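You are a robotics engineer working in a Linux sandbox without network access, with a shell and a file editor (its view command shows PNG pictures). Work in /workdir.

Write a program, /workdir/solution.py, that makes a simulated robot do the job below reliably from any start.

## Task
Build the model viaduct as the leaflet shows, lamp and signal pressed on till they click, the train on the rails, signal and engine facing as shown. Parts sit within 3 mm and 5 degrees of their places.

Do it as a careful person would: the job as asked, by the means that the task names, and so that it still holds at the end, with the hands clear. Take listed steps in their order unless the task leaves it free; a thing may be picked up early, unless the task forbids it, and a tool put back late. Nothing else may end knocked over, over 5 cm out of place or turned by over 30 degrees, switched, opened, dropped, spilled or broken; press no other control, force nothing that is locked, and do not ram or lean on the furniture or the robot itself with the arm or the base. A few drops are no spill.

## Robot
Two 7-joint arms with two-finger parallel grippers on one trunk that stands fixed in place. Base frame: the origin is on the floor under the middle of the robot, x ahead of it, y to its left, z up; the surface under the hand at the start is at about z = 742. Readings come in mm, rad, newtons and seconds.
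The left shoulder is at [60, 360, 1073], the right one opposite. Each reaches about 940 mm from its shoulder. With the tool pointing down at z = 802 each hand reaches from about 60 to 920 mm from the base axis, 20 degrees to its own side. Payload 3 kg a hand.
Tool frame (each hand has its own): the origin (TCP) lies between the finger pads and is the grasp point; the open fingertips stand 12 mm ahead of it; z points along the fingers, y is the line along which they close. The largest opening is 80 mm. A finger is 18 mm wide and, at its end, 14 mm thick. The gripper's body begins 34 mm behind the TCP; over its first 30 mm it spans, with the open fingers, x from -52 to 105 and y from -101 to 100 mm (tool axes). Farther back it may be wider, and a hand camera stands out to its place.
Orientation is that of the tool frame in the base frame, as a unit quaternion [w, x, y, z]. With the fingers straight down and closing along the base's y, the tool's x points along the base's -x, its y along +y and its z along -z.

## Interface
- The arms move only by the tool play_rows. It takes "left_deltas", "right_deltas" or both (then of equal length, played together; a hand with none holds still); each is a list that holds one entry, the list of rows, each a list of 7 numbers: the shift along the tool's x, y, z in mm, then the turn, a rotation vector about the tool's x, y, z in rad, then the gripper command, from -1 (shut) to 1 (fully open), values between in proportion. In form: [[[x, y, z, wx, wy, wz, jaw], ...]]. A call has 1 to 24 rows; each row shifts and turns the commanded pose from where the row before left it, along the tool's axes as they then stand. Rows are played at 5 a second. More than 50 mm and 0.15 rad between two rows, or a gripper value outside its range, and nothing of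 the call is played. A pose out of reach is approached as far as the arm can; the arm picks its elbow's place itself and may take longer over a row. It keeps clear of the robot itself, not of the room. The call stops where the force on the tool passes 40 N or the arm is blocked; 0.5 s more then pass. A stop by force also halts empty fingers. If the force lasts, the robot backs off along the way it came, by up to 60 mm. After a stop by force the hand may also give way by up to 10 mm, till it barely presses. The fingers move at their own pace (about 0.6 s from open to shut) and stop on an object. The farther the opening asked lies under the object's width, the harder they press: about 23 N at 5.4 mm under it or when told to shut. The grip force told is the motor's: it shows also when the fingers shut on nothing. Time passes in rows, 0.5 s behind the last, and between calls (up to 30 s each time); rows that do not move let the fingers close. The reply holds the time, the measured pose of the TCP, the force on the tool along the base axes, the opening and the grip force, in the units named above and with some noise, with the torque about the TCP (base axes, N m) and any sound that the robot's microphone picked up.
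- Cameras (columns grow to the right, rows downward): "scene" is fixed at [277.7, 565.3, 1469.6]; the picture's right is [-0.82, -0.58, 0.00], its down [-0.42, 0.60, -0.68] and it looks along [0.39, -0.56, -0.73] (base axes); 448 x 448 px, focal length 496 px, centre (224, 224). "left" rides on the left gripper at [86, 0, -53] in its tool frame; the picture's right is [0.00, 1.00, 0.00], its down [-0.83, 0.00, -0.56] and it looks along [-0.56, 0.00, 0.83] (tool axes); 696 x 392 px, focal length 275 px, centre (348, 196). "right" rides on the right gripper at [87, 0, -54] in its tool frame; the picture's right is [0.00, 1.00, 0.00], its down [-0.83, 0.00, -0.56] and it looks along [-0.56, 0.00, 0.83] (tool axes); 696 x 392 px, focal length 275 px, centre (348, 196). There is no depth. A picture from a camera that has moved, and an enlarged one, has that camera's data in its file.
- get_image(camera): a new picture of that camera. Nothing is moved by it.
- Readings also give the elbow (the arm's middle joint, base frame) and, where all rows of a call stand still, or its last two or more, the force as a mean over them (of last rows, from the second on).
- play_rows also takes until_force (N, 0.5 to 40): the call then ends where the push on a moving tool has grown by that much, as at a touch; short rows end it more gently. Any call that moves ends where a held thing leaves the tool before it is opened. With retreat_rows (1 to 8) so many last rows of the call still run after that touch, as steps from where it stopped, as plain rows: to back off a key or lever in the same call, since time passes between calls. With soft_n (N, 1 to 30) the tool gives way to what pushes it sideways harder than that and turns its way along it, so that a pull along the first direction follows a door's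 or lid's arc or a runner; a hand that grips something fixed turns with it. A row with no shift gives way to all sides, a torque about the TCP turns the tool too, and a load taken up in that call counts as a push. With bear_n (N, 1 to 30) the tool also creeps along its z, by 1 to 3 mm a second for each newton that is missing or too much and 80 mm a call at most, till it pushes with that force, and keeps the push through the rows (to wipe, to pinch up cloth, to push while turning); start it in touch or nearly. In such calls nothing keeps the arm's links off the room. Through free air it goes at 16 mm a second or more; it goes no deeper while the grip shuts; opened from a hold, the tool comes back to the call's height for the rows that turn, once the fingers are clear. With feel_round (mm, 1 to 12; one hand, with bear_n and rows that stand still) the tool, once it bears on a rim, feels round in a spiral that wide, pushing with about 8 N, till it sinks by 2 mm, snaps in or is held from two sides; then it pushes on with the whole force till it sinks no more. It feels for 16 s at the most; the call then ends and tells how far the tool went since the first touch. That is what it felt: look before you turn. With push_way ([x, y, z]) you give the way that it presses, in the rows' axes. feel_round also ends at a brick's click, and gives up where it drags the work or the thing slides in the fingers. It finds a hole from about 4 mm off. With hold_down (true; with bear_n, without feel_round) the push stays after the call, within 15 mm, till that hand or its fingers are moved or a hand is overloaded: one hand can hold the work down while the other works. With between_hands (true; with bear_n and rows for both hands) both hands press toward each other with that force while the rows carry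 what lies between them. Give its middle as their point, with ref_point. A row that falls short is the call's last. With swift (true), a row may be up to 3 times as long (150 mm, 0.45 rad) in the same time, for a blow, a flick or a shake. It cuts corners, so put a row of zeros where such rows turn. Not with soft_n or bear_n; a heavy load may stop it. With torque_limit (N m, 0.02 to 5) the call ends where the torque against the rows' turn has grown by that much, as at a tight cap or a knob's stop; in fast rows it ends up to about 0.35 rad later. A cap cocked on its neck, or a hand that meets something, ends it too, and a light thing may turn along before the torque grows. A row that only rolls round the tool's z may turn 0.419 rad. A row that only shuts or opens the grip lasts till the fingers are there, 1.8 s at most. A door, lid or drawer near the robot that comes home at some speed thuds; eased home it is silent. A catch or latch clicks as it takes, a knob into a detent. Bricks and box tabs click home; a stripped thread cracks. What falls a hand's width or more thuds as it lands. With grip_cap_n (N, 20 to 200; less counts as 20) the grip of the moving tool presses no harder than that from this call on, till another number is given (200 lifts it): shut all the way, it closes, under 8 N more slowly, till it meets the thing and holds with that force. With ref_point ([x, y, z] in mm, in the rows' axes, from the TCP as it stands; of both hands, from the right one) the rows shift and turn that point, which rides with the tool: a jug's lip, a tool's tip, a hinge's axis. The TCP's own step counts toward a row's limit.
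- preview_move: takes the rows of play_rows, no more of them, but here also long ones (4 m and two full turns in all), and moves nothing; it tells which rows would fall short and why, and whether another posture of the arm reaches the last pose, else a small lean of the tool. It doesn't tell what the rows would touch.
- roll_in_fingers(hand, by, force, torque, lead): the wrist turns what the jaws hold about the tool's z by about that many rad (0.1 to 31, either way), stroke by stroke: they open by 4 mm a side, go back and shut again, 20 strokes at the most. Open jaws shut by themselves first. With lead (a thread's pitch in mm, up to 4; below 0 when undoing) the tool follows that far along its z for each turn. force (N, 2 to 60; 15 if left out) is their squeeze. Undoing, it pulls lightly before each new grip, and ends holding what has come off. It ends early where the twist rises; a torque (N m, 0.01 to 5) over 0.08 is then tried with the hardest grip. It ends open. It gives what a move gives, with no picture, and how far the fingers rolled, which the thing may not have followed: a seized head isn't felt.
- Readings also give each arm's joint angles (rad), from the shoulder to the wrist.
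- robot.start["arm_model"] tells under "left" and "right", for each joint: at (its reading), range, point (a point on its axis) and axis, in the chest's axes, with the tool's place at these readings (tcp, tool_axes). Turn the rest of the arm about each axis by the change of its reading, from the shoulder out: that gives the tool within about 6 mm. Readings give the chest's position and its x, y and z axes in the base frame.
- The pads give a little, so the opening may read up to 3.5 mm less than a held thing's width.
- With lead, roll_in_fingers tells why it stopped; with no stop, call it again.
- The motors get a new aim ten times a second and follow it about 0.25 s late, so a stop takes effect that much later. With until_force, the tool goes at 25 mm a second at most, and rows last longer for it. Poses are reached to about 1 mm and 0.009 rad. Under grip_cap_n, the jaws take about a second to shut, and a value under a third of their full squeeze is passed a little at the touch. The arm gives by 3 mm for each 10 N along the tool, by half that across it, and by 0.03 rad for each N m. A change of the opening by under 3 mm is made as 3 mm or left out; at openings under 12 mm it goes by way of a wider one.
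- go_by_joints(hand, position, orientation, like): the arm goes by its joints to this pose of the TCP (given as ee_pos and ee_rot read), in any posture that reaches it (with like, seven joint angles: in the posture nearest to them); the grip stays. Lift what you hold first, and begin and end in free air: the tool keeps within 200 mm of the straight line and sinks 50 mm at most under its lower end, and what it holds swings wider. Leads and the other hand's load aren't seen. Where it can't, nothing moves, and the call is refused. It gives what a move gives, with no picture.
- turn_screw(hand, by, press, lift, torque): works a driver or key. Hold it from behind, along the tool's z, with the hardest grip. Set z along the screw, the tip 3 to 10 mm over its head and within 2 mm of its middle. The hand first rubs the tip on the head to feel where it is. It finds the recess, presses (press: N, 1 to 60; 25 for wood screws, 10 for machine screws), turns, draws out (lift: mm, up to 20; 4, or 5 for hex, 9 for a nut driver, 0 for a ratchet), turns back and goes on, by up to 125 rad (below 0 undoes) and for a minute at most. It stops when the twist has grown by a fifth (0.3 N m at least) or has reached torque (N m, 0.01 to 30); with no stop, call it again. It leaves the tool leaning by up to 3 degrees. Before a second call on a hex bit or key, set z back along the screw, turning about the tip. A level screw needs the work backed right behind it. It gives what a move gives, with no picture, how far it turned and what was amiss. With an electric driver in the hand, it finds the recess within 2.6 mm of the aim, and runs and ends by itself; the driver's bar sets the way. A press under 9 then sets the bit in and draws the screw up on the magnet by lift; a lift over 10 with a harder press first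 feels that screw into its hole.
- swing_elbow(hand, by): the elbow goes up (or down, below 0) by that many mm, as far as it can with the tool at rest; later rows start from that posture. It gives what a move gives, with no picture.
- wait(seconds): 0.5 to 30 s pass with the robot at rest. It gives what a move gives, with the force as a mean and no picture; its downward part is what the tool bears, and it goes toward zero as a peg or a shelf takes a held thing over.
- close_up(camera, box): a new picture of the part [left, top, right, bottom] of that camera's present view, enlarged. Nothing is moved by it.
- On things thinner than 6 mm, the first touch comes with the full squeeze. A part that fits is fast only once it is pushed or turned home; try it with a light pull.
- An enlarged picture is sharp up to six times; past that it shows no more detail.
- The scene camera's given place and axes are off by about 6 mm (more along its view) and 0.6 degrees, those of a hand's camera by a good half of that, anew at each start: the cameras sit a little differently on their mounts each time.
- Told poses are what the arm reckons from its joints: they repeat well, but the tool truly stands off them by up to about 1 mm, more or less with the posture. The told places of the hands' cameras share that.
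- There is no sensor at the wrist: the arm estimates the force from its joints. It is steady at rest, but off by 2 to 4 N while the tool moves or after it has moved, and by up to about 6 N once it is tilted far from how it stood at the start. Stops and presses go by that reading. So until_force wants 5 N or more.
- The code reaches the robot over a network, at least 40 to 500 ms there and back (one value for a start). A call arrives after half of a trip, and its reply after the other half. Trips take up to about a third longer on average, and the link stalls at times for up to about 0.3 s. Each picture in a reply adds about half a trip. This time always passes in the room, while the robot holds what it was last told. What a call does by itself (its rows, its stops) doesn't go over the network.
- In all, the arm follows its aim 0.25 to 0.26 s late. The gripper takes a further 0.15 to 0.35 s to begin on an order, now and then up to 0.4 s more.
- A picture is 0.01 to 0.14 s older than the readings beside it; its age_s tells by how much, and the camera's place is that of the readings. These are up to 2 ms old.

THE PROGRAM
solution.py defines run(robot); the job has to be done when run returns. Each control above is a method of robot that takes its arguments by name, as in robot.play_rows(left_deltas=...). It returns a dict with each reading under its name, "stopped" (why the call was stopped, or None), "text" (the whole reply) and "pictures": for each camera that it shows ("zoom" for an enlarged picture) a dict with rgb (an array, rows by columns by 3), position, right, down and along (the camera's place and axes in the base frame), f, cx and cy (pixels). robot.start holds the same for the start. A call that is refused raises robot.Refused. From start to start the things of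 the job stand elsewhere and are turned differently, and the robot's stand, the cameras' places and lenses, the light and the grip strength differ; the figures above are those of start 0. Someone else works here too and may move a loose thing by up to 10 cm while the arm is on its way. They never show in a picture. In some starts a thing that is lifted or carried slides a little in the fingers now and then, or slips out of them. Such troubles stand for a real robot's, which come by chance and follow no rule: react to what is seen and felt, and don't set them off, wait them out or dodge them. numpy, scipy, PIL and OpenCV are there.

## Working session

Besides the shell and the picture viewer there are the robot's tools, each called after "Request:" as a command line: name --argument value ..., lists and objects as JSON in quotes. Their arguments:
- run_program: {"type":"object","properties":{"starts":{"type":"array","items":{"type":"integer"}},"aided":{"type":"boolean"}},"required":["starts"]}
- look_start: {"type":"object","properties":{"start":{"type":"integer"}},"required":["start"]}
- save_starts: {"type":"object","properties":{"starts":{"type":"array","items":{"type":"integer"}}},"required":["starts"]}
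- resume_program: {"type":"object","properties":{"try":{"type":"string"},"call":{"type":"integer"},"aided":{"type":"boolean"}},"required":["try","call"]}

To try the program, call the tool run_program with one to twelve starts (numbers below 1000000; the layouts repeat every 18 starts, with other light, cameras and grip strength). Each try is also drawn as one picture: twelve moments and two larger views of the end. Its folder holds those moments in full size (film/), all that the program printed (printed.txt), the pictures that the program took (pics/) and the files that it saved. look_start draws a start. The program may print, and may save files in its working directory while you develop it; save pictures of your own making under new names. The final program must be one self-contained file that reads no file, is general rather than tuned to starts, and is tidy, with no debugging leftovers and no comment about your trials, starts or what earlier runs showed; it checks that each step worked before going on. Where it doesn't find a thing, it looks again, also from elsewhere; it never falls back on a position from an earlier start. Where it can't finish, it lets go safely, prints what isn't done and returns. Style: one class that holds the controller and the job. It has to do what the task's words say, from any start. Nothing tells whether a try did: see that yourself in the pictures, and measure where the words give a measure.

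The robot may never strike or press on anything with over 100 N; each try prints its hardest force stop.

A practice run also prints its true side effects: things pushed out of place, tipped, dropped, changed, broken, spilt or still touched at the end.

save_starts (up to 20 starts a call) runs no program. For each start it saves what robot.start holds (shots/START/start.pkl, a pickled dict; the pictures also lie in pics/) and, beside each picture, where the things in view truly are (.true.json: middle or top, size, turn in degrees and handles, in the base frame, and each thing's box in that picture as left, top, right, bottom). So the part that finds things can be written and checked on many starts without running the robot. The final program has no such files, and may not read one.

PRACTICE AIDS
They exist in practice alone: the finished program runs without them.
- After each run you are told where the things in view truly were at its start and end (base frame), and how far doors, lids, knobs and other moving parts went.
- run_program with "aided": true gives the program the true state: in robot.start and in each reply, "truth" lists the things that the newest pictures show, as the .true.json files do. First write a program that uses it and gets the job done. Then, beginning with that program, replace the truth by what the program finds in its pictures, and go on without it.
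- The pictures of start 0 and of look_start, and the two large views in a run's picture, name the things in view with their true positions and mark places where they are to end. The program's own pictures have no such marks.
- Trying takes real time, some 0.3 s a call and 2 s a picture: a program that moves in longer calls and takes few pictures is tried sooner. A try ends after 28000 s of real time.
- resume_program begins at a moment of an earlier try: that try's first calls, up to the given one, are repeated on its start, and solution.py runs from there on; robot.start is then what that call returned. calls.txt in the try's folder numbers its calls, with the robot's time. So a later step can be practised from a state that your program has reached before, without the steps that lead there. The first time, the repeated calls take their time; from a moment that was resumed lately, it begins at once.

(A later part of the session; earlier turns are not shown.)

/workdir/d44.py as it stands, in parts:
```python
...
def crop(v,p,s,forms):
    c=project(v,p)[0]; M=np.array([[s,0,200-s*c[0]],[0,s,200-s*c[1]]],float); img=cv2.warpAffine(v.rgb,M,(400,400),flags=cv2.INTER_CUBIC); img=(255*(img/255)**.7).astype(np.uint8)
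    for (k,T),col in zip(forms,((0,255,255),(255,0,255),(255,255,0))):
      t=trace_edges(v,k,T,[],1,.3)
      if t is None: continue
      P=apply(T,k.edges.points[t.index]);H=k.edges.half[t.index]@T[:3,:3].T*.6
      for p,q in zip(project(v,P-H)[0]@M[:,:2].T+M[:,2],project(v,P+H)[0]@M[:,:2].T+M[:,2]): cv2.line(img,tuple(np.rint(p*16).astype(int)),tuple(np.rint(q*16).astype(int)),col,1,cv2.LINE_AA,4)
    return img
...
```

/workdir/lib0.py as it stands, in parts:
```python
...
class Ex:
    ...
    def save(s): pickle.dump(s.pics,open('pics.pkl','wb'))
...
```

View /workdir/runs/057_start127/film.png

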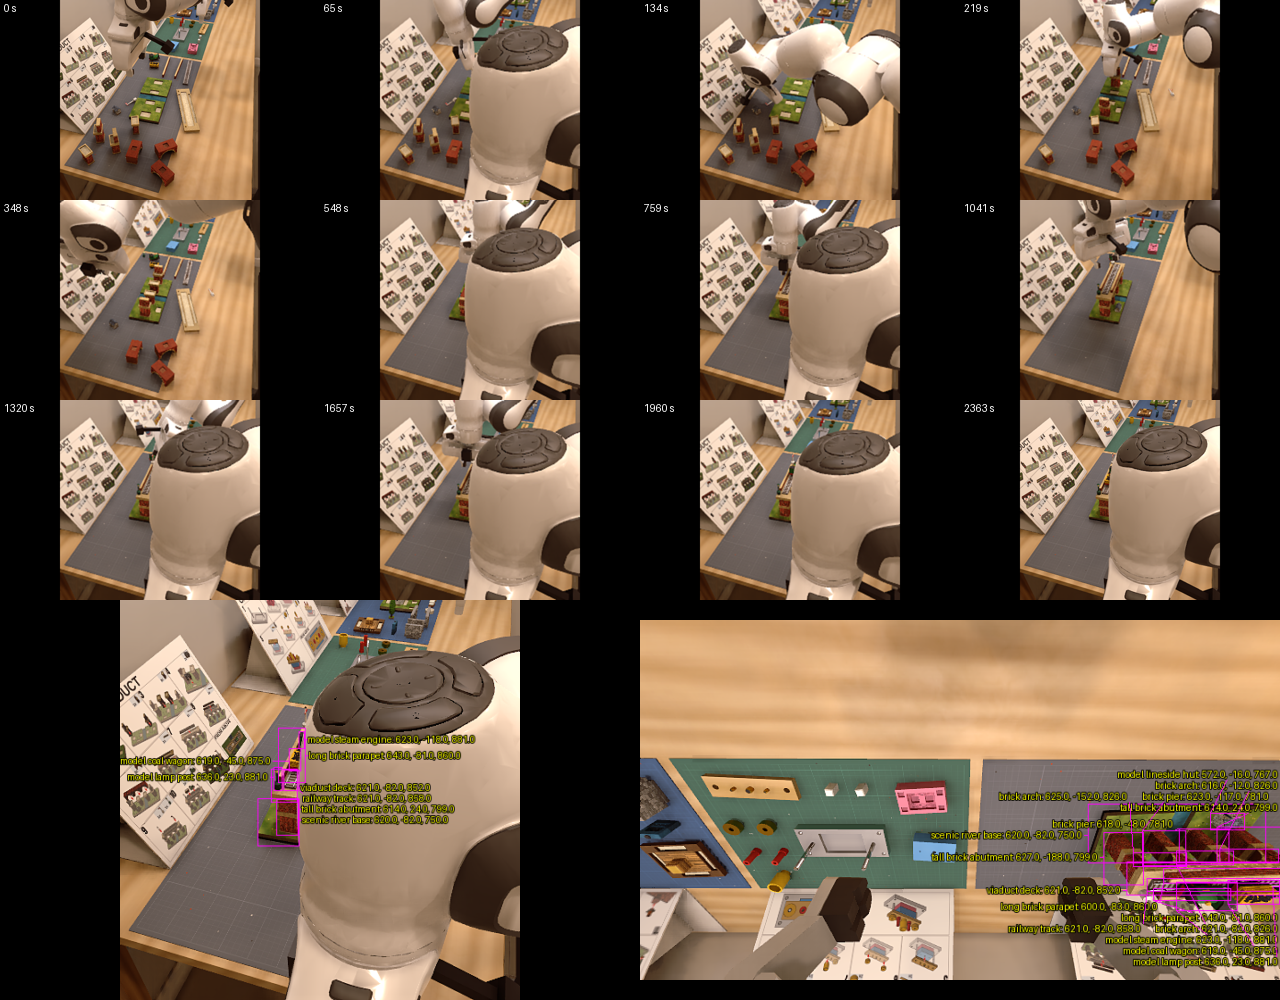

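```bash
cd /workdir && for d in runs/057_*; do echo "== $d $(ls $d/pics | wc -l)"; ls $d/pics | grep png | tail -8 | tr '\n' ' '; echo; grep -ic "click" $d/calls.txt; grep -i "thud" $d/calls.txt | wc -l; done; tail -30 runs/057_start127/calls.txt | cut -c1-220
```

```text
== runs/057_start122 332
671_zoom.png 673_zoom.png 676_zoom.png 678_zoom.png 680_zoom.png 682_zoom.png 684_zoom.png 687_zoom.png 
0
0
== runs/057_start123 258
561_zoom.png 564_zoom.png 568_zoom.png 571_zoom.png 574_zoom.png 576_zoom.png 579_zoom.png 581_zoom.png 
0
0
== runs/057_start124 314
759_zoom.png 761_zoom.png 764_zoom.png 766_zoom.png 768_zoom.png 770_zoom.png 772_zoom.png 775_zoom.png 
0
0
== runs/057_start125 294
595_right.png 598_zoom.png 601_zoom.png 604_zoom.png 607_zoom.png 610_zoom.png 613_zoom.png 615_zoom.png 
0
0
== runs/057_start126 290
653_zoom.png 656_zoom.png 659_zoom.png 662_zoom.png 665_zoom.png 667_zoom.png 670_zoom.png 672_zoom.png 
0
0
== runs/057_start127 500
912_zoom.png 915_zoom.png 918_zoom.png 921_zoom.png 923_zoom.png 925_zoom.png 930_zoom.png 932_zoom.png 
0
0
840 2307.8 s play_rows
841 2308.0 s close_up
842 2309.8 s play_rows
843 2312.3 s play_rows
844 2313.6 s play_rows
845 2315.3 s play_rows
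846 2321.4 s play_rows
847 2322.6 s play_rows
848 2322.8 s close_up
849 2325.9 s play_rows
850 2327.6 s play_rows
851 2327.8 s close_up
852 2329.9 s play_rows
853 2332.9 s play_rows
854 2333.1 s close_up
855 2334.8 s play_rows
856 2336.9 s play_rows
857 2337.2 s close_up
858 2340.0 s play_rows
859 2340.2 s close_up
860 2343.5 s play_rows
861 2343.8 s close_up
862 2348.9 s play_rows
863 2349.8 s play_rows
864 2351.8 s go_by_joints
865 2355.0 s play_rows
866 2355.2 s close_up
867 2358.5 s play_rows
868 2358.7 s close_up
869 2363.1 s play_rows
```

Request:
run_program --starts '[128,129,130,131,132,133]'

```text
start 128: the program ran to its end; ended at 1042 s after 503 calls; force stops 0; side effects: none; picture: runs/058_start128/film.png
truly, at the start (base frame, mm): scenic river base middle [743.0, -65.0, 750.0], turned -90.0 degrees; tall brick abutment middle [773.0, 170.0, 789.0], turned 5.0 degrees; brick pier middle [840.0, 78.0, 771.0], turned -19.0 degrees; long brick parapet middle [651.0, -338.0, 751.0], turned -89.0 degrees; tall brick abutment middle [867.0, 197.0, 789.0], turned 7.0 degrees; brick pier middle [907.0, 275.0, 771.0], turned 17.0 degrees; long brick parapet middle [686.0, -303.0, 751.0], turned -95.0 degrees; brick arch middle [683.0, 235.0, 762.0], turned -77.0 degrees; brick arch middle [562.0, 117.0, 761.0], turned -124.0 degrees; brick arch middle [786.0, 260.0, 762.0], turned 49.0 degrees; viaduct deck middle [559.0, -52.0, 752.0], turned -135.0 degrees; railway track middle [603.0, -325.0, 748.0], turned -91.0 degrees; model steam engine middle [851.0, -194.0, 762.0], turned 66.0 degrees; model coal wagon middle [783.0, -250.0, 756.0], turned 129.0 degrees; model lineside hut middle [677.0, 143.0, 757.0], turned -13.0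 degrees; model lamp post middle [834.0, -293.0, 748.0], turned 86.0 degrees
truly, at the end (base frame, mm): scenic river base middle [743.0, -65.0, 750.0], turned -90.0 degrees; tall brick abutment middle [743.0, 41.0, 799.0], turned 90.0 degrees; brick pier middle [743.0, -30.0, 781.0], turned -90.0 degrees; long brick parapet middle [721.0, -64.0, 860.0], turned 90.0 degrees; tall brick abutment middle [743.0, -171.0, 799.0], turned -90.0 degrees; brick pier middle [743.0, -100.0, 781.0], turned -90.0 degrees; long brick parapet middle [764.0, -64.0, 860.0], turned -90.0 degrees; brick arch middle [743.0, -135.0, 826.0], turned -90.0 degrees; brick arch middle [743.0, 5.0, 826.0], turned -90.0 degrees; brick arch middle [743.0, -64.0, 826.0], turned -90.0 degrees; viaduct deck middle [742.0, -64.0, 852.0], turned -90.0 degrees; railway track middle [742.0, -64.0, 858.0], turned -90.0 degrees; model steam engine middle [743.0, -99.0, 881.0], turned -90.0 degrees; model coal wagon middle [742.0, -29.0, 875.0], turned 90.0 degrees; model lineside hut middle [699.0, 5.0, 767.0], turned -89.0 degrees; model lamp post middle [764.0, 39.0, 881.0], turned 90.0 degrees

start 129: the program ran to its end; ended at 1052 s after 500 calls; force stops 0; side effects: none; picture: runs/058_start129/film.png
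truly, at the start (base frame, mm): scenic river base middle [671.0, -27.0, 750.0], turned -73.0 degrees; tall brick abutment middle [697.0, 276.0, 789.0], turned 68.0 degrees; brick pier middle [607.0, 200.0, 771.0], turned -82.0 degrees; long brick parapet middle [633.0, -287.0, 751.0], turned -90.0 degrees; tall brick abutment middle [609.0, 273.0, 789.0], turned -108.0 degrees; brick pier middle [681.0, 210.0, 771.0], turned 140.0 degrees; long brick parapet middle [587.0, -336.0, 751.0], turned -93.0 degrees; brick arch middle [473.0, 300.0, 762.0], turned -67.0 degrees; brick arch middle [508.0, 200.0, 762.0], turned -92.0 degrees; brick arch middle [604.0, 336.0, 762.0], turned 176.0 degrees; viaduct deck middle [525.0, -91.0, 753.0], turned -89.0 degrees; railway track middle [472.0, -326.0, 748.0], turned 129.0 degrees; model steam engine middle [702.0, -245.0, 762.0], turned 148.0 degrees; model coal wagon middle [760.0, -372.0, 756.0], turned 115.0 degrees; model lineside hut middle [513.0, 95.0, 757.0], turned -22.0 degrees; model lamp post middle [710.0, -303.0, 748.0], turned 53.0 degrees
truly, at the end (base frame, mm): scenic river base middle [672.0, -27.0, 750.0], turned -73.0 degrees; tall brick abutment middle [640.0, 74.0, 799.0], turned 107.0 degrees; brick pier middle [682.0, -61.0, 781.0], turned -73.0 degrees; long brick parapet middle [653.0, -35.0, 860.0], turned -72.0 degrees; tall brick abutment middle [704.0, -129.0, 799.0], turned -73.0 degrees; brick pier middle [662.0, 6.0, 781.0], turned 107.0 degrees; long brick parapet middle [694.0, -22.0, 860.0], turned -72.0 degrees; brick arch middle [672.0, -27.0, 826.0], turned -73.0 degrees; brick arch middle [651.0, 39.0, 826.0], turned -73.0 degrees; brick arch middle [693.0, -95.0, 826.0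], turned -73.0 degrees; viaduct deck middle [673.0, -28.0, 852.0], turned -72.0 degrees; railway track middle [673.0, -28.0, 858.0], turned 108.0 degrees; model steam engine middle [684.0, -61.0, 881.0], turned -73.0 degrees; model coal wagon middle [663.0, 6.0, 875.0], turned 107.0 degrees; model lineside hut middle [609.0, 26.0, 767.0], turned -73.0 degrees; model lamp post middle [663.0, 77.0, 881.0], turned 106.0 degrees

start 130: the program ran to its end; ended at 984 s after 486 calls; force stops 0; side effects: none; picture: runs/058_start130/film.png
truly, at the start (base frame, mm): scenic river base middle [640.0, 75.0, 750.0], turned 93.0 degrees; tall brick abutment middle [773.0, 371.0, 789.0], turned -140.0 degrees; brick pier middle [743.0, 238.0, 771.0], turned 174.0 degrees; long brick parapet middle [530.0, -180.0, 751.0], turned -98.0 degrees; tall brick abutment middle [608.0, 457.0, 789.0], turned 85.0 degrees; brick pier middle [688.0, 369.0, 771.0], turned -44.0 degrees; long brick parapet middle [648.0, -170.0, 751.0], turned -86.0 degrees; brick arch middle [508.0, 410.0, 762.0], turned -87.0 degrees; brick arch middle [509.0, 302.0, 762.0], turned 106.0 degrees; brick arch middle [601.0, 365.0, 762.0], turned -79.0 degrees; viaduct deck middle [521.0, 83.0, 753.0], turned -91.0 degrees; railway track middle [471.0, -167.0, 748.0], turned -89.0 degrees; model steam engine middle [590.0, -294.0, 762.0], turned -4.0 degrees; model coal wagon middle [689.0, -261.0, 756.0], turned 83.0 degrees; model lineside hut middle [686.0, 287.0, 757.0], turned 19.0 degrees; model lamp post middle [773.0, 46.0, 750.0], turned 180.0 degrees
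truly, at the end (base frame, mm): scenic river base middle [641.0, 75.0, 750.0], turned 93.0 degrees; tall brick abutment middle [636.0, 181.0, 799.0], turned 93.0 degrees; brick pier middle [639.0, 110.0, 781.0], turned 93.0 degrees; long brick parapet middle [663.0, 76.0, 860.0], turned -87.0 degrees; tall brick abutment middle [646.0, -31.0, 799.0], turned -87.0 degrees; brick pier middle [643.0, 40.0, 781.0], turned -87.0 degrees; long brick parapet middle [620.0, 74.0, 860.0], turned -87.0 degrees; brick arch middle [645.0, 6.0, 826.0], turned 93.0 degrees; brick arch middle [641.0, 75.0, 826.0], turned 93.0 degrees; viaduct deck middle [641.0, 75.0, 852.0], turned 93.0 degrees; railway track middle [641.0, 76.0, 858.0], turned -87.0 degrees; model steam engine middle [640.0, 111.0, 881.0], turned 93.0 degrees; model coal wagon middle [643.0, 38.0, 875.0], turned 93.0 degrees; model lineside hut middle [688.0, 7.0, 767.0], turned -88.0 degrees; model lamp post middle [625.0, -29.0, 881.0], turned -87.0 degrees; model railway signal middle [614.0, 173.0, 882.0], turned 93.0 degrees

start 131: the program ran to its end; ended at 1868 s after 662 calls; force stops 0; side effects: none; picture: runs/058_start131/film.png
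truly, at the start (base frame, mm): scenic river base middle [643.0, -15.0, 750.0], turned -90.0 degrees; tall brick abutment middle [787.0, 289.0, 789.0], turned -161.0 degrees; brick pier middle [695.0, 187.0, 771.0], turned 177.0 degrees; long brick parapet middle [556.0, -229.0, 751.0], turned -91.0 degrees; tall brick abutment middle [626.0, 187.0, 789.0], turned -111.0 degrees; brick pier middle [753.0, 180.0, 771.0], turned -168.0 degrees; long brick parapet middle [728.0, -360.0, 751.0], turned -12.0 degrees; brick arch middle [472.0, 310.0, 761.0], turned -32.0 degrees; brick arch middle [458.0, 180.0, 761.0], turned -33.0 degrees; brick arch middle [576.0, 298.0, 762.0], turned -91.0 degrees; viaduct deck middle [535.0, 0.0, 753.0], turned -87.0 degrees; railway track middle [474.0, -259.0, 748.0], turned -109.0 degrees; model steam engine middle [721.0, -209.0, 762.0], turned -152.0 degrees; model coal wagon middle [708.0, -271.0, 756.0], turned 157.0 degrees; model lineside hut middle [563.0, 207.0, 757.0], turned -157.0 degrees; model lamp post middle [780.0, -281.0, 748.0], turned 52.0 degrees
truly, at the end (base frame, mm): scenic river base middle [643.0, -15.0, 750.0], turned -90.0 degrees; tall brick abutment middle [643.0, 91.0, 799.0], turned 90.0 degrees; brick pier middle [643.0, -50.0, 781.0], turned -90.0 degrees; long brick parapet middle [665.0, -15.0, 860.0], turned -90.0 degrees; tall brick abutment middle [643.0, -121.0, 799.0], turned -90.0 degrees; brick pier middle [643.0, 20.0, 781.0], turned 90.0 degrees; long brick parapet middle [622.0, -14.0, 860.0], turned -90.0 degrees; brick arch middle [643.0, 55.0, 826.0], turned 90.0 degrees; brick arch middle [643.0, -15.0, 826.0], turned -90.0 degrees; brick arch middle [643.0, -85.0, 826.0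], turned 90.0 degrees; viaduct deck middle [644.0, -14.0, 852.0], turned -90.0 degrees; railway track middle [644.0, -14.0, 858.0], turned -90.0 degrees; model steam engine middle [644.0, -50.0, 881.0], turned -90.0 degrees; model coal wagon middle [644.0, 21.0, 875.0], turned 90.0 degrees; model lineside hut middle [599.0, 55.0, 767.0], turned -90.0 degrees; model lamp post middle [665.0, 88.0, 881.0], turned 90.0 degrees

start 132: the program ran to its end; ended at 1410 s after 557 calls; force stops 0; side effects: none; picture: runs/058_start132/film.png
truly, at the start (base frame, mm): scenic river base middle [707.0, -87.0, 750.0], turned -86.0 degrees; tall brick abutment middle [778.0, 295.0, 789.0], turned -142.0 degrees; brick pier middle [714.0, 271.0, 771.0], turned 13.0 degrees; long brick parapet middle [600.0, -364.0, 751.0], turned 84.0 degrees; tall brick abutment middle [764.0, 191.0, 789.0], turned -121.0 degrees; brick pier middle [682.0, 148.0, 771.0], turned -84.0 degrees; long brick parapet middle [727.0, -267.0, 751.0], turned -171.0 degrees; brick arch middle [512.0, 195.0, 761.0], turned -167.0 degrees; brick arch middle [514.0, 110.0, 762.0], turned 99.0 degrees; brick arch middle [666.0, 203.0, 762.0], turned -177.0 degrees; viaduct deck middle [527.0, -78.0, 752.0], turned -60.0 degrees; railway track middle [515.0, -389.0, 748.0], turned 64.0 degrees; model steam engine middle [810.0, -346.0, 762.0], turned 41.0 degrees; model coal wagon middle [539.0, -242.0, 756.0], turned 81.0 degrees; model lineside hut middle [526.0, 261.0, 757.0], turned 153.0 degrees; model lamp post middle [720.0, -353.0, 748.0], turned -58.0 degrees
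truly, at the end (base frame, mm): scenic river base middle [707.0, -87.0, 750.0], turned -86.0 degrees; tall brick abutment middle [714.0, -192.0, 799.0], turned -86.0 degrees; brick pier middle [705.0, -51.0, 781.0], turned -86.0 degrees; long brick parapet middle [728.0, -84.0, 860.0], turned -86.0 degrees; tall brick abutment middle [700.0, 19.0, 799.0], turned 94.0 degrees; brick pier middle [709.0, -121.0, 781.0], turned -86.0 degrees; long brick parapet middle [685.0, -87.0, 860.0], turned 94.0 degrees; brick arch middle [702.0, -16.0, 826.0], turned 94.0 degrees; brick arch middle [712.0, -156.0, 826.0], turned -86.0 degrees; brick arch middle [707.0, -87.0, 826.0], turned 94.0 degrees; viaduct deck middle [706.0, -86.0, 852.0], turned -86.0 degrees; railway track middle [706.0, -86.0, 858.0], turned 94.0 degrees; model steam engine middle [708.0, -121.0, 881.0], turned -86.0 degrees; model coal wagon middle [704.0, -50.0, 875.0], turned 94.0 degrees; model lineside hut middle [659.0, -20.0, 767.0], turned -86.0 degrees; model lamp post middle [721.0, 19.0, 881.0], turned 94.0 degrees

start 133: the program ran to its end; ended at 2050 s after 747 calls; force stops 0; side effects: none; picture: runs/058_start133/film.png
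truly, at the start (base frame, mm): scenic river base middle [735.0, 39.0, 750.0], turned -94.0 degrees; tall brick abutment middle [719.0, 403.0, 789.0], turned 2.0 degrees; brick pier middle [843.0, 328.0, 771.0], turned -101.0 degrees; long brick parapet middle [641.0, -234.0, 751.0], turned 89.0 degrees; tall brick abutment middle [834.0, 251.0, 789.0], turned -141.0 degrees; brick pier middle [756.0, 288.0, 771.0], turned -160.0 degrees; long brick parapet middle [676.0, -221.0, 751.0], turned -91.0 degrees; brick arch middle [579.0, 305.0, 762.0], turned 47.0 degrees; brick arch middle [577.0, 224.0, 761.0], turned 16.0 degrees; brick arch middle [680.0, 284.0, 762.0], turned -53.0 degrees; viaduct deck middle [613.0, 35.0, 753.0], turned -90.0 degrees; railway track middle [603.0, -225.0, 748.0], turned -91.0 degrees; model steam engine middle [754.0, -231.0, 762.0], turned 127.0 degrees; model coal wagon middle [740.0, -145.0, 756.0], turned -178.0 degrees; model lineside hut middle [839.0, -90.0, 757.0], turned -64.0 degrees; model lamp post middle [838.0, -328.0, 748.0], turned 146.0 degrees
truly, at the end (base frame, mm): scenic river base middle [736.0, 39.0, 750.0], turned -94.0 degrees; tall brick abutment middle [744.0, 145.0, 799.0], turned 86.0 degrees; brick pier middle [733.0, 4.0, 781.0], turned 86.0 degrees; long brick parapet middle [756.0, 37.0, 860.0], turned 86.0 degrees; tall brick abutment middle [728.0, -66.0, 799.0], turned -94.0 degrees; brick pier middle [738.0, 74.0, 781.0], turned 86.0 degrees; long brick parapet middle [713.0, 41.0, 860.0], turned -94.0 degrees; brick arch middle [740.0, 109.0, 826.0], turned -94.0 degrees; brick arch middle [736.0, 39.0, 826.0], turned -94.0 degrees; brick arch middle [730.0, -31.0, 826.0], turned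 -94.0 degrees; viaduct deck middle [735.0, 39.0, 852.0], turned -94.0 degrees; railway track middle [735.0, 39.0, 858.0], turned -94.0 degrees; model steam engine middle [732.0, 3.0, 881.0], turned -93.0 degrees; model coal wagon middle [737.0, 75.0, 875.0], turned -95.0 degrees; model lineside hut middle [697.0, 112.0, 767.0], turned -95.0 degrees; model lamp post middle [764.0, 140.0, 881.0], turned 40.0 degrees
```

```bash
cd /workdir
for d in runs/057_* runs/058_*; do echo "$d printed: $(wc -c < $d/printed.txt) same: $(cmp -s $d/solution.py solution.py && echo yes)"; done
python judge.py <<'E'
scenic river base middle [718.0, -115.0, 750.0], turned -91.0 degrees; tall brick abutment middle [717.0, -221.0, 799.0], turned -91.0 degrees; brick pier middle [718.0, -80.0, 781.0], turned -91.0 degrees; long brick parapet middle [738.0, -115.0, 860.0], turned 89.0 degrees; tall brick abutment middle [719.0, -9.0, 799.0], turned 89.0 degrees; brick pier middle [717.0, -150.0, 781.0], turned 89.0 degrees; long brick parapet middle [695.0, -114.0, 860.0], turned -91.0 degrees; brick arch middle [719.0, -45.0, 826.0], turned 89.0 degrees; brick arch middle [718.0, -115.0, 826.0], turned -91.0 degrees; brick arch middle [717.0, -185.0, 826.0], turned 89.0 degrees; viaduct deck middle [717.0, -115.0, 852.0], turned -91.0 degrees; railway track middle [717.0, -115.0, 858.0], turned 89.0 degrees; model steam engine middle [716.0, -150.0, 881.0], turned -91.0 degrees; model coal wagon middle [717.0, -80.0, 875.0], turned 89.0 degrees; model lineside hut middle [675.0, -45.0, 767.0], turned 89.0 degrees; model lamp post middle [740.0, -12.0, 881.0], turned 89.0 degrees
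scenic river base middle [693.0, -65.0, 750.0], turned -90.0 degrees; tall brick abutment middle [693.0, 41.0, 799.0], turned 90.0 degrees; brick pier middle [694.0, -100.0, 781.0], turned -90.0 degrees; long brick parapet middle [715.0, -65.0, 860.0], turned 90.0 degrees; tall brick abutment middle [694.0, -171.0, 799.0], turned -90.0 degrees; brick pier middle [693.0, -30.0, 781.0], turned -90.0 degrees; long brick parapet middle [671.0, -65.0, 860.0], turned 90.0 degrees; brick arch middle [694.0, -65.0, 826.0], turned 90.0 degrees; brick arch middle [693.0, 5.0, 826.0], turned -90.0 degrees; brick arch middle [694.0, -135.0, 826.0], turned 90.0 degrees; viaduct deck middle [693.0, -65.0, 852.0], turned -90.0 degrees; railway track middle [693.0, -65.0, 858.0], turned -90.0 degrees; model steam engine middle [693.0, -101.0, 881.0], turned -90.0 degrees; model coal wagon middle [693.0, -30.0, 875.0], turned -90.0 degrees; model lineside hut middle [649.0, 5.0, 767.0], turned -91.0 degrees; model lamp post middle [714.0, 38.0, 881.0], turned 90.0 degrees
scenic river base middle [628.0, -70.0, 750.0], turned -92.0 degrees; tall brick abutment middle [632.0, 36.0, 799.0], turned 88.0 degrees; brick pier middle [627.0, -105.0, 781.0], turned 88.0 degrees; long brick parapet middle [651.0, -71.0, 860.0], turned 89.0 degrees; tall brick abutment middle [625.0, -175.0, 799.0], turned -92.0 degrees; brick pier middle [630.0, -34.0, 781.0], turned -92.0 degrees; long brick parapet middle [607.0, -70.0, 860.0], turned 89.0 degrees; brick arch middle [627.0, -140.0, 826.0], turned -92.0 degrees; brick arch middle [629.0, -69.0, 826.0], turned -92.0 degrees; brick arch middle [631.0, 0.0, 826.0], turned -91.0 degrees; viaduct deck middle [629.0, -70.0, 852.0], turned -91.0 degrees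; railway track middle [629.0, -70.0, 858.0], turned -91.0 degrees; model steam engine middle [629.0, -106.0, 881.0], turned -91.0 degrees; model coal wagon middle [630.0, -35.0, 875.0], turned 89.0 degrees; model lineside hut middle [586.0, 1.0, 767.0], turned 88.0 degrees; model lamp post middle [653.0, 32.0, 881.0], turned 89.0 degrees
scenic river base middle [661.0, -132.0, 750.0], turned -94.0 degrees; tall brick abutment middle [654.0, -238.0, 799.0], turned -94.0 degrees; brick pier middle [659.0, -167.0, 781.0], turned 86.0 degrees; long brick parapet middle [684.0, -133.0, 860.0], turned -94.0 degrees; tall brick abutment middle [670.0, -26.0, 799.0], turned 86.0 degrees; brick pier middle [664.0, -97.0, 781.0], turned 86.0 degrees; long brick parapet middle [641.0, -130.0, 860.0], turned -94.0 degrees; brick arch middle [667.0, -62.0, 826.0], turned 86.0 degrees; brick arch middle [657.0, -202.0, 826.0], turned 86.0 degrees; brick arch middle [662.0, -132.0, 826.0], turned -94.0 degrees; viaduct deck middle [662.0, -131.0, 852.0], turned -94.0 degrees; railway track middle [663.0, -131.0, 858.0], turned 86.0 degrees; model steam engine middle [660.0, -167.0, 881.0], turned -94.0 degrees; model coal wagon middle [665.0, -97.0, 875.0], turned 86.0 degrees; model lineside hut middle [623.0, -60.0, 767.0], turned 86.0 degrees; model lamp post middle [691.0, -30.0, 881.0], turned 86.0 degrees
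scenic river base middle [643.0, -15.0, 750.0], turned -90.0 degrees; tall brick abutment middle [644.0, 90.0, 799.0], turned 90.0 degrees; brick pier middle [643.0, 20.0, 781.0], turned -90.0 degrees; long brick parapet middle [623.0, -15.0, 860.0], turned -90.0 degrees; tall brick abutment middle [644.0, -121.0, 799.0], turned -90.0 degrees; brick pier middle [644.0, -50.0, 781.0], turned 90.0 degrees; long brick parapet middle [666.0, -16.0, 860.0], turned 90.0 degrees; brick arch middle [644.0, -15.0, 826.0], turned 90.0 degrees; brick arch middle [644.0, 55.0, 826.0], turned -90.0 degrees; brick arch middle [644.0, -85.0, 826.0], turned 90.0 degrees; viaduct deck middle [644.0, -16.0, 852.0], turned -90.0 degrees; railway track middle [644.0, -16.0, 858.0], turned -90.0 degrees; model steam engine middle [644.0, -51.0, 881.0], turned -91.0 degrees; model coal wagon middle [645.0, 20.0, 875.0], turned 89.0 degrees; model lineside hut middle [599.0, 55.0, 767.0], turned 90.0 degrees; model lamp post middle [666.0, 87.0, 881.0], turned 89.0 degrees
scenic river base middle [620.0, -82.0, 750.0], turned -86.0 degrees; tall brick abutment middle [627.0, -188.0, 799.0], turned -86.0 degrees; brick pier middle [618.0, -48.0, 781.0], turned -86.0 degrees; long brick parapet middle [600.0, -83.0, 860.0], turned 94.0 degrees; tall brick abutment middle [614.0, 24.0, 799.0], turned 93.0 degrees; brick pier middle [623.0, -117.0, 781.0], turned 93.0 degrees; long brick parapet middle [643.0, -81.0, 860.0], turned -86.0 degrees; brick arch middle [621.0, -82.0, 826.0], turned -87.0 degrees; brick arch middle [625.0, -152.0, 826.0], turned 94.0 degrees; brick arch middle [616.0, -12.0, 826.0], turned -86.0 degrees; viaduct deck middle [621.0, -82.0, 852.0], turned -86.0 degrees;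 railway track middle [621.0, -82.0, 858.0], turned -86.0 degrees; model steam engine middle [623.0, -118.0, 881.0], turned -87.0 degrees; model coal wagon middle [619.0, -45.0, 875.0], turned 93.0 degrees; model lineside hut middle [572.0, -16.0, 767.0], turned -87.0 degrees; model lamp post middle [636.0, 23.0, 881.0], turned 92.0 degrees
scenic river base middle [743.0, -65.0, 750.0], turned -90.0 degrees; tall brick abutment middle [743.0, 41.0, 799.0], turned 90.0 degrees; brick pier middle [743.0, -30.0, 781.0], turned -90.0 degrees; long brick parapet middle [721.0, -64.0, 860.0], turned 90.0 degrees; tall brick abutment middle [743.0, -171.0, 799.0], turned -90.0 degrees; brick pier middle [743.0, -100.0, 781.0], turned -90.0 degrees; long brick parapet middle [764.0, -64.0, 860.0], turned -90.0 degrees; brick arch middle [743.0, -135.0, 826.0], turned -90.0 degrees; brick arch middle [743.0, 5.0, 826.0], turned -90.0 degrees; brick arch middle [743.0, -64.0, 826.0], turned -90.0 degrees; viaduct deck middle [742.0, -64.0, 852.0], turned -90.0 degrees; railway track middle [742.0, -64.0, 858.0], turned -90.0 degrees; model steam engine middle [743.0, -99.0, 881.0], turned -90.0 degrees; model coal wagon middle [742.0, -29.0, 875.0], turned 90.0 degrees; model lineside hut middle [699.0, 5.0, 767.0], turned -89.0 degrees; model lamp post middle [764.0, 39.0, 881.0], turned 90.0 degrees
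scenic river base middle [672.0, -27.0, 750.0], turned -73.0 degrees; tall brick abutment middle [640.0, 74.0, 799.0], turned 107.0 degrees; brick pier middle [682.0, -61.0, 781.0], turned -73.0 degrees; long brick parapet middle [653.0, -35.0, 860.0], turned -72.0 degrees; tall brick abutment middle [704.0, -129.0, 799.0], turned -73.0 degrees; brick pier middle [662.0, 6.0, 781.0], turned 107.0 degrees; long brick parapet middle [694.0, -22.0, 860.0], turned -72.0 degrees; brick arch middle [672.0, -27.0, 826.0], turned -73.0 degrees; brick arch middle [651.0, 39.0, 826.0], turned -73.0 degrees; brick arch middle [693.0, -95.0, 826.0], turned -73.0 degrees; viaduct deck middle [673.0, -28.0, 852.0], turned -72.0 degrees; railway track middle [673.0, -28.0, 858.0], turned 108.0 degrees; model steam engine middle [684.0, -61.0, 881.0], turned -73.0 degrees; model coal wagon middle [663.0, 6.0, 875.0], turned 107.0 degrees; model lineside hut middle [609.0, 26.0, 767.0], turned -73.0 degrees; model lamp post middle [663.0, 77.0, 881.0], turned 106.0 degrees
scenic river base middle [641.0, 75.0, 750.0], turned 93.0 degrees; tall brick abutment middle [636.0, 181.0, 799.0], turned 93.0 degrees; brick pier middle [639.0, 110.0, 781.0], turned 93.0 degrees; long brick parapet middle [663.0, 76.0, 860.0], turned -87.0 degrees; tall brick abutment middle [646.0, -31.0, 799.0], turned -87.0 degrees; brick pier middle [643.0, 40.0, 781.0], turned -87.0 degrees; long brick parapet middle [620.0, 74.0, 860.0], turned -87.0 degrees; brick arch middle [645.0, 6.0, 826.0], turned 93.0 degrees; brick arch middle [641.0, 75.0, 826.0], turned 93.0 degrees; viaduct deck middle [641.0, 75.0, 852.0], turned 93.0 degrees; railway track middle [641.0, 76.0, 858.0], turned -87.0 degrees; model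 steam engine middle [640.0, 111.0, 881.0], turned 93.0 degrees; model coal wagon middle [643.0, 38.0, 875.0], turned 93.0 degrees; model lineside hut middle [688.0, 7.0, 767.0], turned -88.0 degrees; model lamp post middle [625.0, -29.0, 881.0], turned -87.0 degrees; model railway signal middle [614.0, 173.0, 882.0], turned 93.0 degrees
scenic river base middle [643.0, -15.0, 750.0], turned -90.0 degrees; tall brick abutment middle [643.0, 91.0, 799.0], turned 90.0 degrees; brick pier middle [643.0, -50.0, 781.0], turned -90.0 degrees; long brick parapet middle [665.0, -15.0, 860.0], turned -90.0 degrees; tall brick abutment middle [643.0, -121.0, 799.0], turned -90.0 degrees; brick pier middle [643.0, 20.0, 781.0], turned 90.0 degrees; long brick parapet middle [622.0, -14.0, 860.0], turned -90.0 degrees; brick arch middle [643.0, 55.0, 826.0], turned 90.0 degrees; brick arch middle [643.0, -15.0, 826.0], turned -90.0 degrees; brick arch middle [643.0, -85.0, 826.0], turned 90.0 degrees; viaduct deck middle [644.0, -14.0, 852.0], turned -90.0 degrees; railway track middle [644.0, -14.0, 858.0], turned -90.0 degrees; model steam engine middle [644.0, -50.0, 881.0], turned -90.0 degrees; model coal wagon middle [644.0, 21.0, 875.0], turned 90.0 degrees; model lineside hut middle [599.0, 55.0, 767.0], turned -90.0 degrees; model lamp post middle [665.0, 88.0, 881.0], turned 90.0 degrees
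scenic river base middle [707.0, -87.0, 750.0], turned -86.0 degrees; tall brick abutment middle [714.0, -192.0, 799.0], turned -86.0 degrees; brick pier middle [705.0, -51.0, 781.0], turned -86.0 degrees; long brick parapet middle [728.0, -84.0, 860.0], turned -86.0 degrees; tall brick abutment middle [700.0, 19.0, 799.0], turned 94.0 degrees; brick pier middle [709.0, -121.0, 781.0], turned -86.0 degrees; long brick parapet middle [685.0, -87.0, 860.0], turned 94.0 degrees; brick arch middle [702.0, -16.0, 826.0], turned 94.0 degrees; brick arch middle [712.0, -156.0, 826.0], turned -86.0 degrees; brick arch middle [707.0, -87.0, 826.0], turned 94.0 degrees; viaduct deck middle [706.0, -86.0, 852.0], turned -86.0 degrees; railway track middle [706.0, -86.0, 858.0], turned 94.0 degrees; model steam engine middle [708.0, -121.0, 881.0], turned -86.0 degrees; model coal wagon middle [704.0, -50.0, 875.0], turned 94.0 degrees; model lineside hut middle [659.0, -20.0, 767.0], turned -86.0 degrees; model lamp post middle [721.0, 19.0, 881.0], turned 94.0 degrees
scenic river base middle [736.0, 39.0, 750.0], turned -94.0 degrees; tall brick abutment middle [744.0, 145.0, 799.0], turned 86.0 degrees; brick pier middle [733.0, 4.0, 781.0], turned 86.0 degrees; long brick parapet middle [756.0, 37.0, 860.0], turned 86.0 degrees; tall brick abutment middle [728.0, -66.0, 799.0], turned -94.0 degrees; brick pier middle [738.0, 74.0, 781.0], turned 86.0 degrees; long brick parapet middle [713.0, 41.0, 860.0], turned -94.0 degrees; brick arch middle [740.0, 109.0, 826.0], turned -94.0 degrees; brick arch middle [736.0, 39.0, 826.0], turned -94.0 degrees; brick arch middle [730.0, -31.0, 826.0], turned -94.0 degrees; viaduct deck middle [735.0, 39.0, 852.0], turned -94.0 degrees; railway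 track middle [735.0, 39.0, 858.0], turned -94.0 degrees; model steam engine middle [732.0, 3.0, 881.0], turned -93.0 degrees; model coal wagon middle [737.0, 75.0, 875.0], turned -95.0 degrees; model lineside hut middle [697.0, 112.0, 767.0], turned -95.0 degrees; model lamp post middle [764.0, 140.0, 881.0], turned 40.0 degrees
E
ls runs/058_start133/pics | tail -6; cat runs/058_start133/pics/$(ls runs/058_start133/pics | grep json | tail -1); grep -n "def inspect" -A45 solution.py; grep -n "^LAMP\|^SIGNAL" -A14 solution.py | head -70
```

```text
runs/057_start122 printed: 0 same: yes
runs/057_start123 printed: 0 same: yes
runs/057_start124 printed: 0 same: yes
runs/057_start125 printed: 0 same: yes
runs/057_start126 printed: 0 same: yes
runs/057_start127 printed: 0 same: yes
runs/058_start128 printed: 0 same: yes
runs/058_start129 printed: 0 same: yes
runs/058_start130 printed: 0 same: yes
runs/058_start131 printed: 0 same: yes
runs/058_start132 printed: 0 same: yes
runs/058_start133 printed: 0 same: yes
15 worst mm 1.9 wagon worst deg 0
15 worst mm 1.0 wagon worst deg 1
15 worst mm 2.3 engine worst deg 1
15 worst mm 2.2 track worst deg 0
15 worst mm 2.2 wagon worst deg 1
15 worst mm 1.9 post worst deg 1
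15 worst mm 2.0 engine worst deg 1
15 worst mm 2.3 parapet worst deg 1
15 worst mm 1.1 wagon worst deg 1
15 worst mm 1.4 track worst deg 0
15 worst mm 2.4 engine worst deg 0
15 worst mm 1.6 parapet worst deg 1
798_zoom.json
798_zoom.png
801_zoom.json
801_zoom.png
803_zoom.json
803_zoom.png
{"position": [655.8, -82.2, 1057.6], "right": [-0.5756, 0.8177, -0.0022], "down": [0.7414, 0.523, 0.4204], "along": [0.3449, 0.2403, -0.9074], "f": 521.7, "cx": 348.0, "cy": 196.0, "age_s": 0.044}2617:    def inspect(self):
2618-        """Looks the model over from both ends."""
2619-        for end in (-70, 70):
2620-            point = apply(self.base.frame, (end, 0, 125))
2621-            hand = 'left' if point[1] > self.base.frame[1, 3] else 'right'
2622-            self.review(self.views_from(hand, [(point, heading, 25, 210) for heading in (-35, 35)], 1.9))
2623-        self.inspected = True
2624-
2625-    def put_away(self, hand):
2626-        """Gets rid of the held part on a free spot: lying as it can rest if possible, else just as it hangs."""
2627-        load = self.load[hand]
2628-        kind, cloud, jaws = load.part.kind, self.cloud(), fingers(load.opening)
2629-        grasp, spots = SimpleNamespace(frame=inverse(load.offset), opening=load.opening), self.free_spots(kind, cloud)
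2630-        stages = [stage for spot in spots for stage in stages_at(spot, kind, self.tool(hand) @ load.offset, cloud)]
2631-        costs = [grasp_costs([self.arms[hand]], kind, stage, [grasp], cloud)[0, 0] for stage in stages]
2632-        targets = [stages[i] @ grasp.frame for i in np.argsort(costs)[:12] if np.isfinite(costs[i])]
2633-        for spot, heading in product(spots, (0, 45, -45, 90, -90)):
2634-            tool = pose(spot, turn(Z, heading) @ turn(Y, 180))
2635-            lowest = min(height_over_table(kind, tool @ load.offset), height_over_table(jaws, tool))
2636-            targets.append(shifted(tool, -lowest * Z))
2637-        target = next((target for target in targets if self.way_to(hand, shifted(target, 12 * Z))), targets[0])
2638-        self.go(hand, shifted(target, 45 * Z))
2639-        spare = min(height_over_table(form, target) for form in (HAND_BODY, jaws))
2640-        self.feel_toward(hand, shifted(target, -min(spare, 20) * Z), 6, 3)
2641-        self.release(hand)
2642-        self.lose(load.part)
2643-
2644-    def withdraw(self):
2645-        """Frees the hands from whatever they touch or hold."""
2646-        for hand in HANDS:
2647-            if hand not in self.load and self.opening[hand] == 0:
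2648-                self.set_jaws(hand, min(80, self.gap(hand) + 9))
2649-            if hand in self.load:
2650-                self.rise(hand, 25)
2651-                self.put_away(hand)
2652-            elif self.aim[hand][2, 3] < TABLE_Z + 200:
2653-                self.back_off(hand)
2654-
2655-    def recover(self, spot, swing):
2656-        """Clears up after a mishap at a spot, and looks how things stand now."""
2657-        self.withdraw()
2658-        if self.model_support < POOR_SUPPORT + 0.15:
2659-            self.find_model()
2660-            self.look_around(self.base.frame[:3, 3], swing)
2661-        if not self.missed():
2662-            self.look_around(spot, swing)
```

```bash
cd /workdir && cat > sigcheck.py <<'E'
import json,glob,sys,numpy as np
from PIL import Image,ImageDraw
B={122:(718,-115,-91),123:(693,-65,-90),124:(628,-70,-91.7),125:(661.5,-132,-94),126:(643.5,-15,-90),127:(620.5,-82,-86.3),128:(743,-65,-90),129:(672,-27,-72.7),130:(641,75,93),131:(643,-15,-90),132:(707,-86.5,-86),133:(736,39,-94)}
tiles=[]
for s,(x,y,a) in B.items():
    d=glob.glob(f'runs/05[78]_start{s}')[0]
    c,sn=np.cos(np.radians(a)),np.sin(np.radians(a)); R=np.array([[c,-sn,0],[sn,c,0],[0,0,1]])
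    W=lambda p: R@np.array(p,float)+[x,y,750]
    files=sorted(glob.glob(d+'/pics/*.json'),key=lambda f:int(f.split('/')[-1].split('_')[0]))[-4:]
    got=[]
    for f in files[::-1]:
        j=json.load(open(f)); im=Image.open(f[:-5]+'.png').convert('RGB')
        def pr(p):
            q=W(p)-j['position']; z=q@j['along']; return np.array([j['cx']+j['f']*(q@j['right'])/z,j['cy']+j['f']*(q@j['down'])/z])
        m=pr((96,21.5,132))
        if 30<m[0]<im.width-30 and 30<m[1]<im.height-30:
            r=62;k=2.5
            t=im.crop((int(m[0]-r),int(m[1]-r),int(m[0]+r),int(m[1]+r))).resize((int(2*r*k),)*2,Image.LANCZOS)
            dr=ImageDraw.Draw(t); o=np.array([int(m[0]-r),int(m[1]-r)])
            for p,col in(((103,21.5,104),'cyan'),((103,21.5,158),'cyan'),((85,21.5,152),'lime')):
                u=(pr(p)-o)*k; dr.ellipse([*(u-2),*(u+2)],outline=col)
            dr.text((3,3),f'{s} {f.split("/")[-1][:3]}',fill='yellow'); got.append(t)
    tiles+= (got+[Image.new('RGB',(310,310))]*2)[:2]
for h in (0,1):
    S=Image.new('RGB',(310*4,310*3))
    for i,t in enumerate(tiles[12*h:12*h+12]): S.paste(t,(310*(i%4),310*(i//4)))
    S.save(f'v/sig{h}.png')
E
python sigcheck.py
```

```text
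(no output)
```

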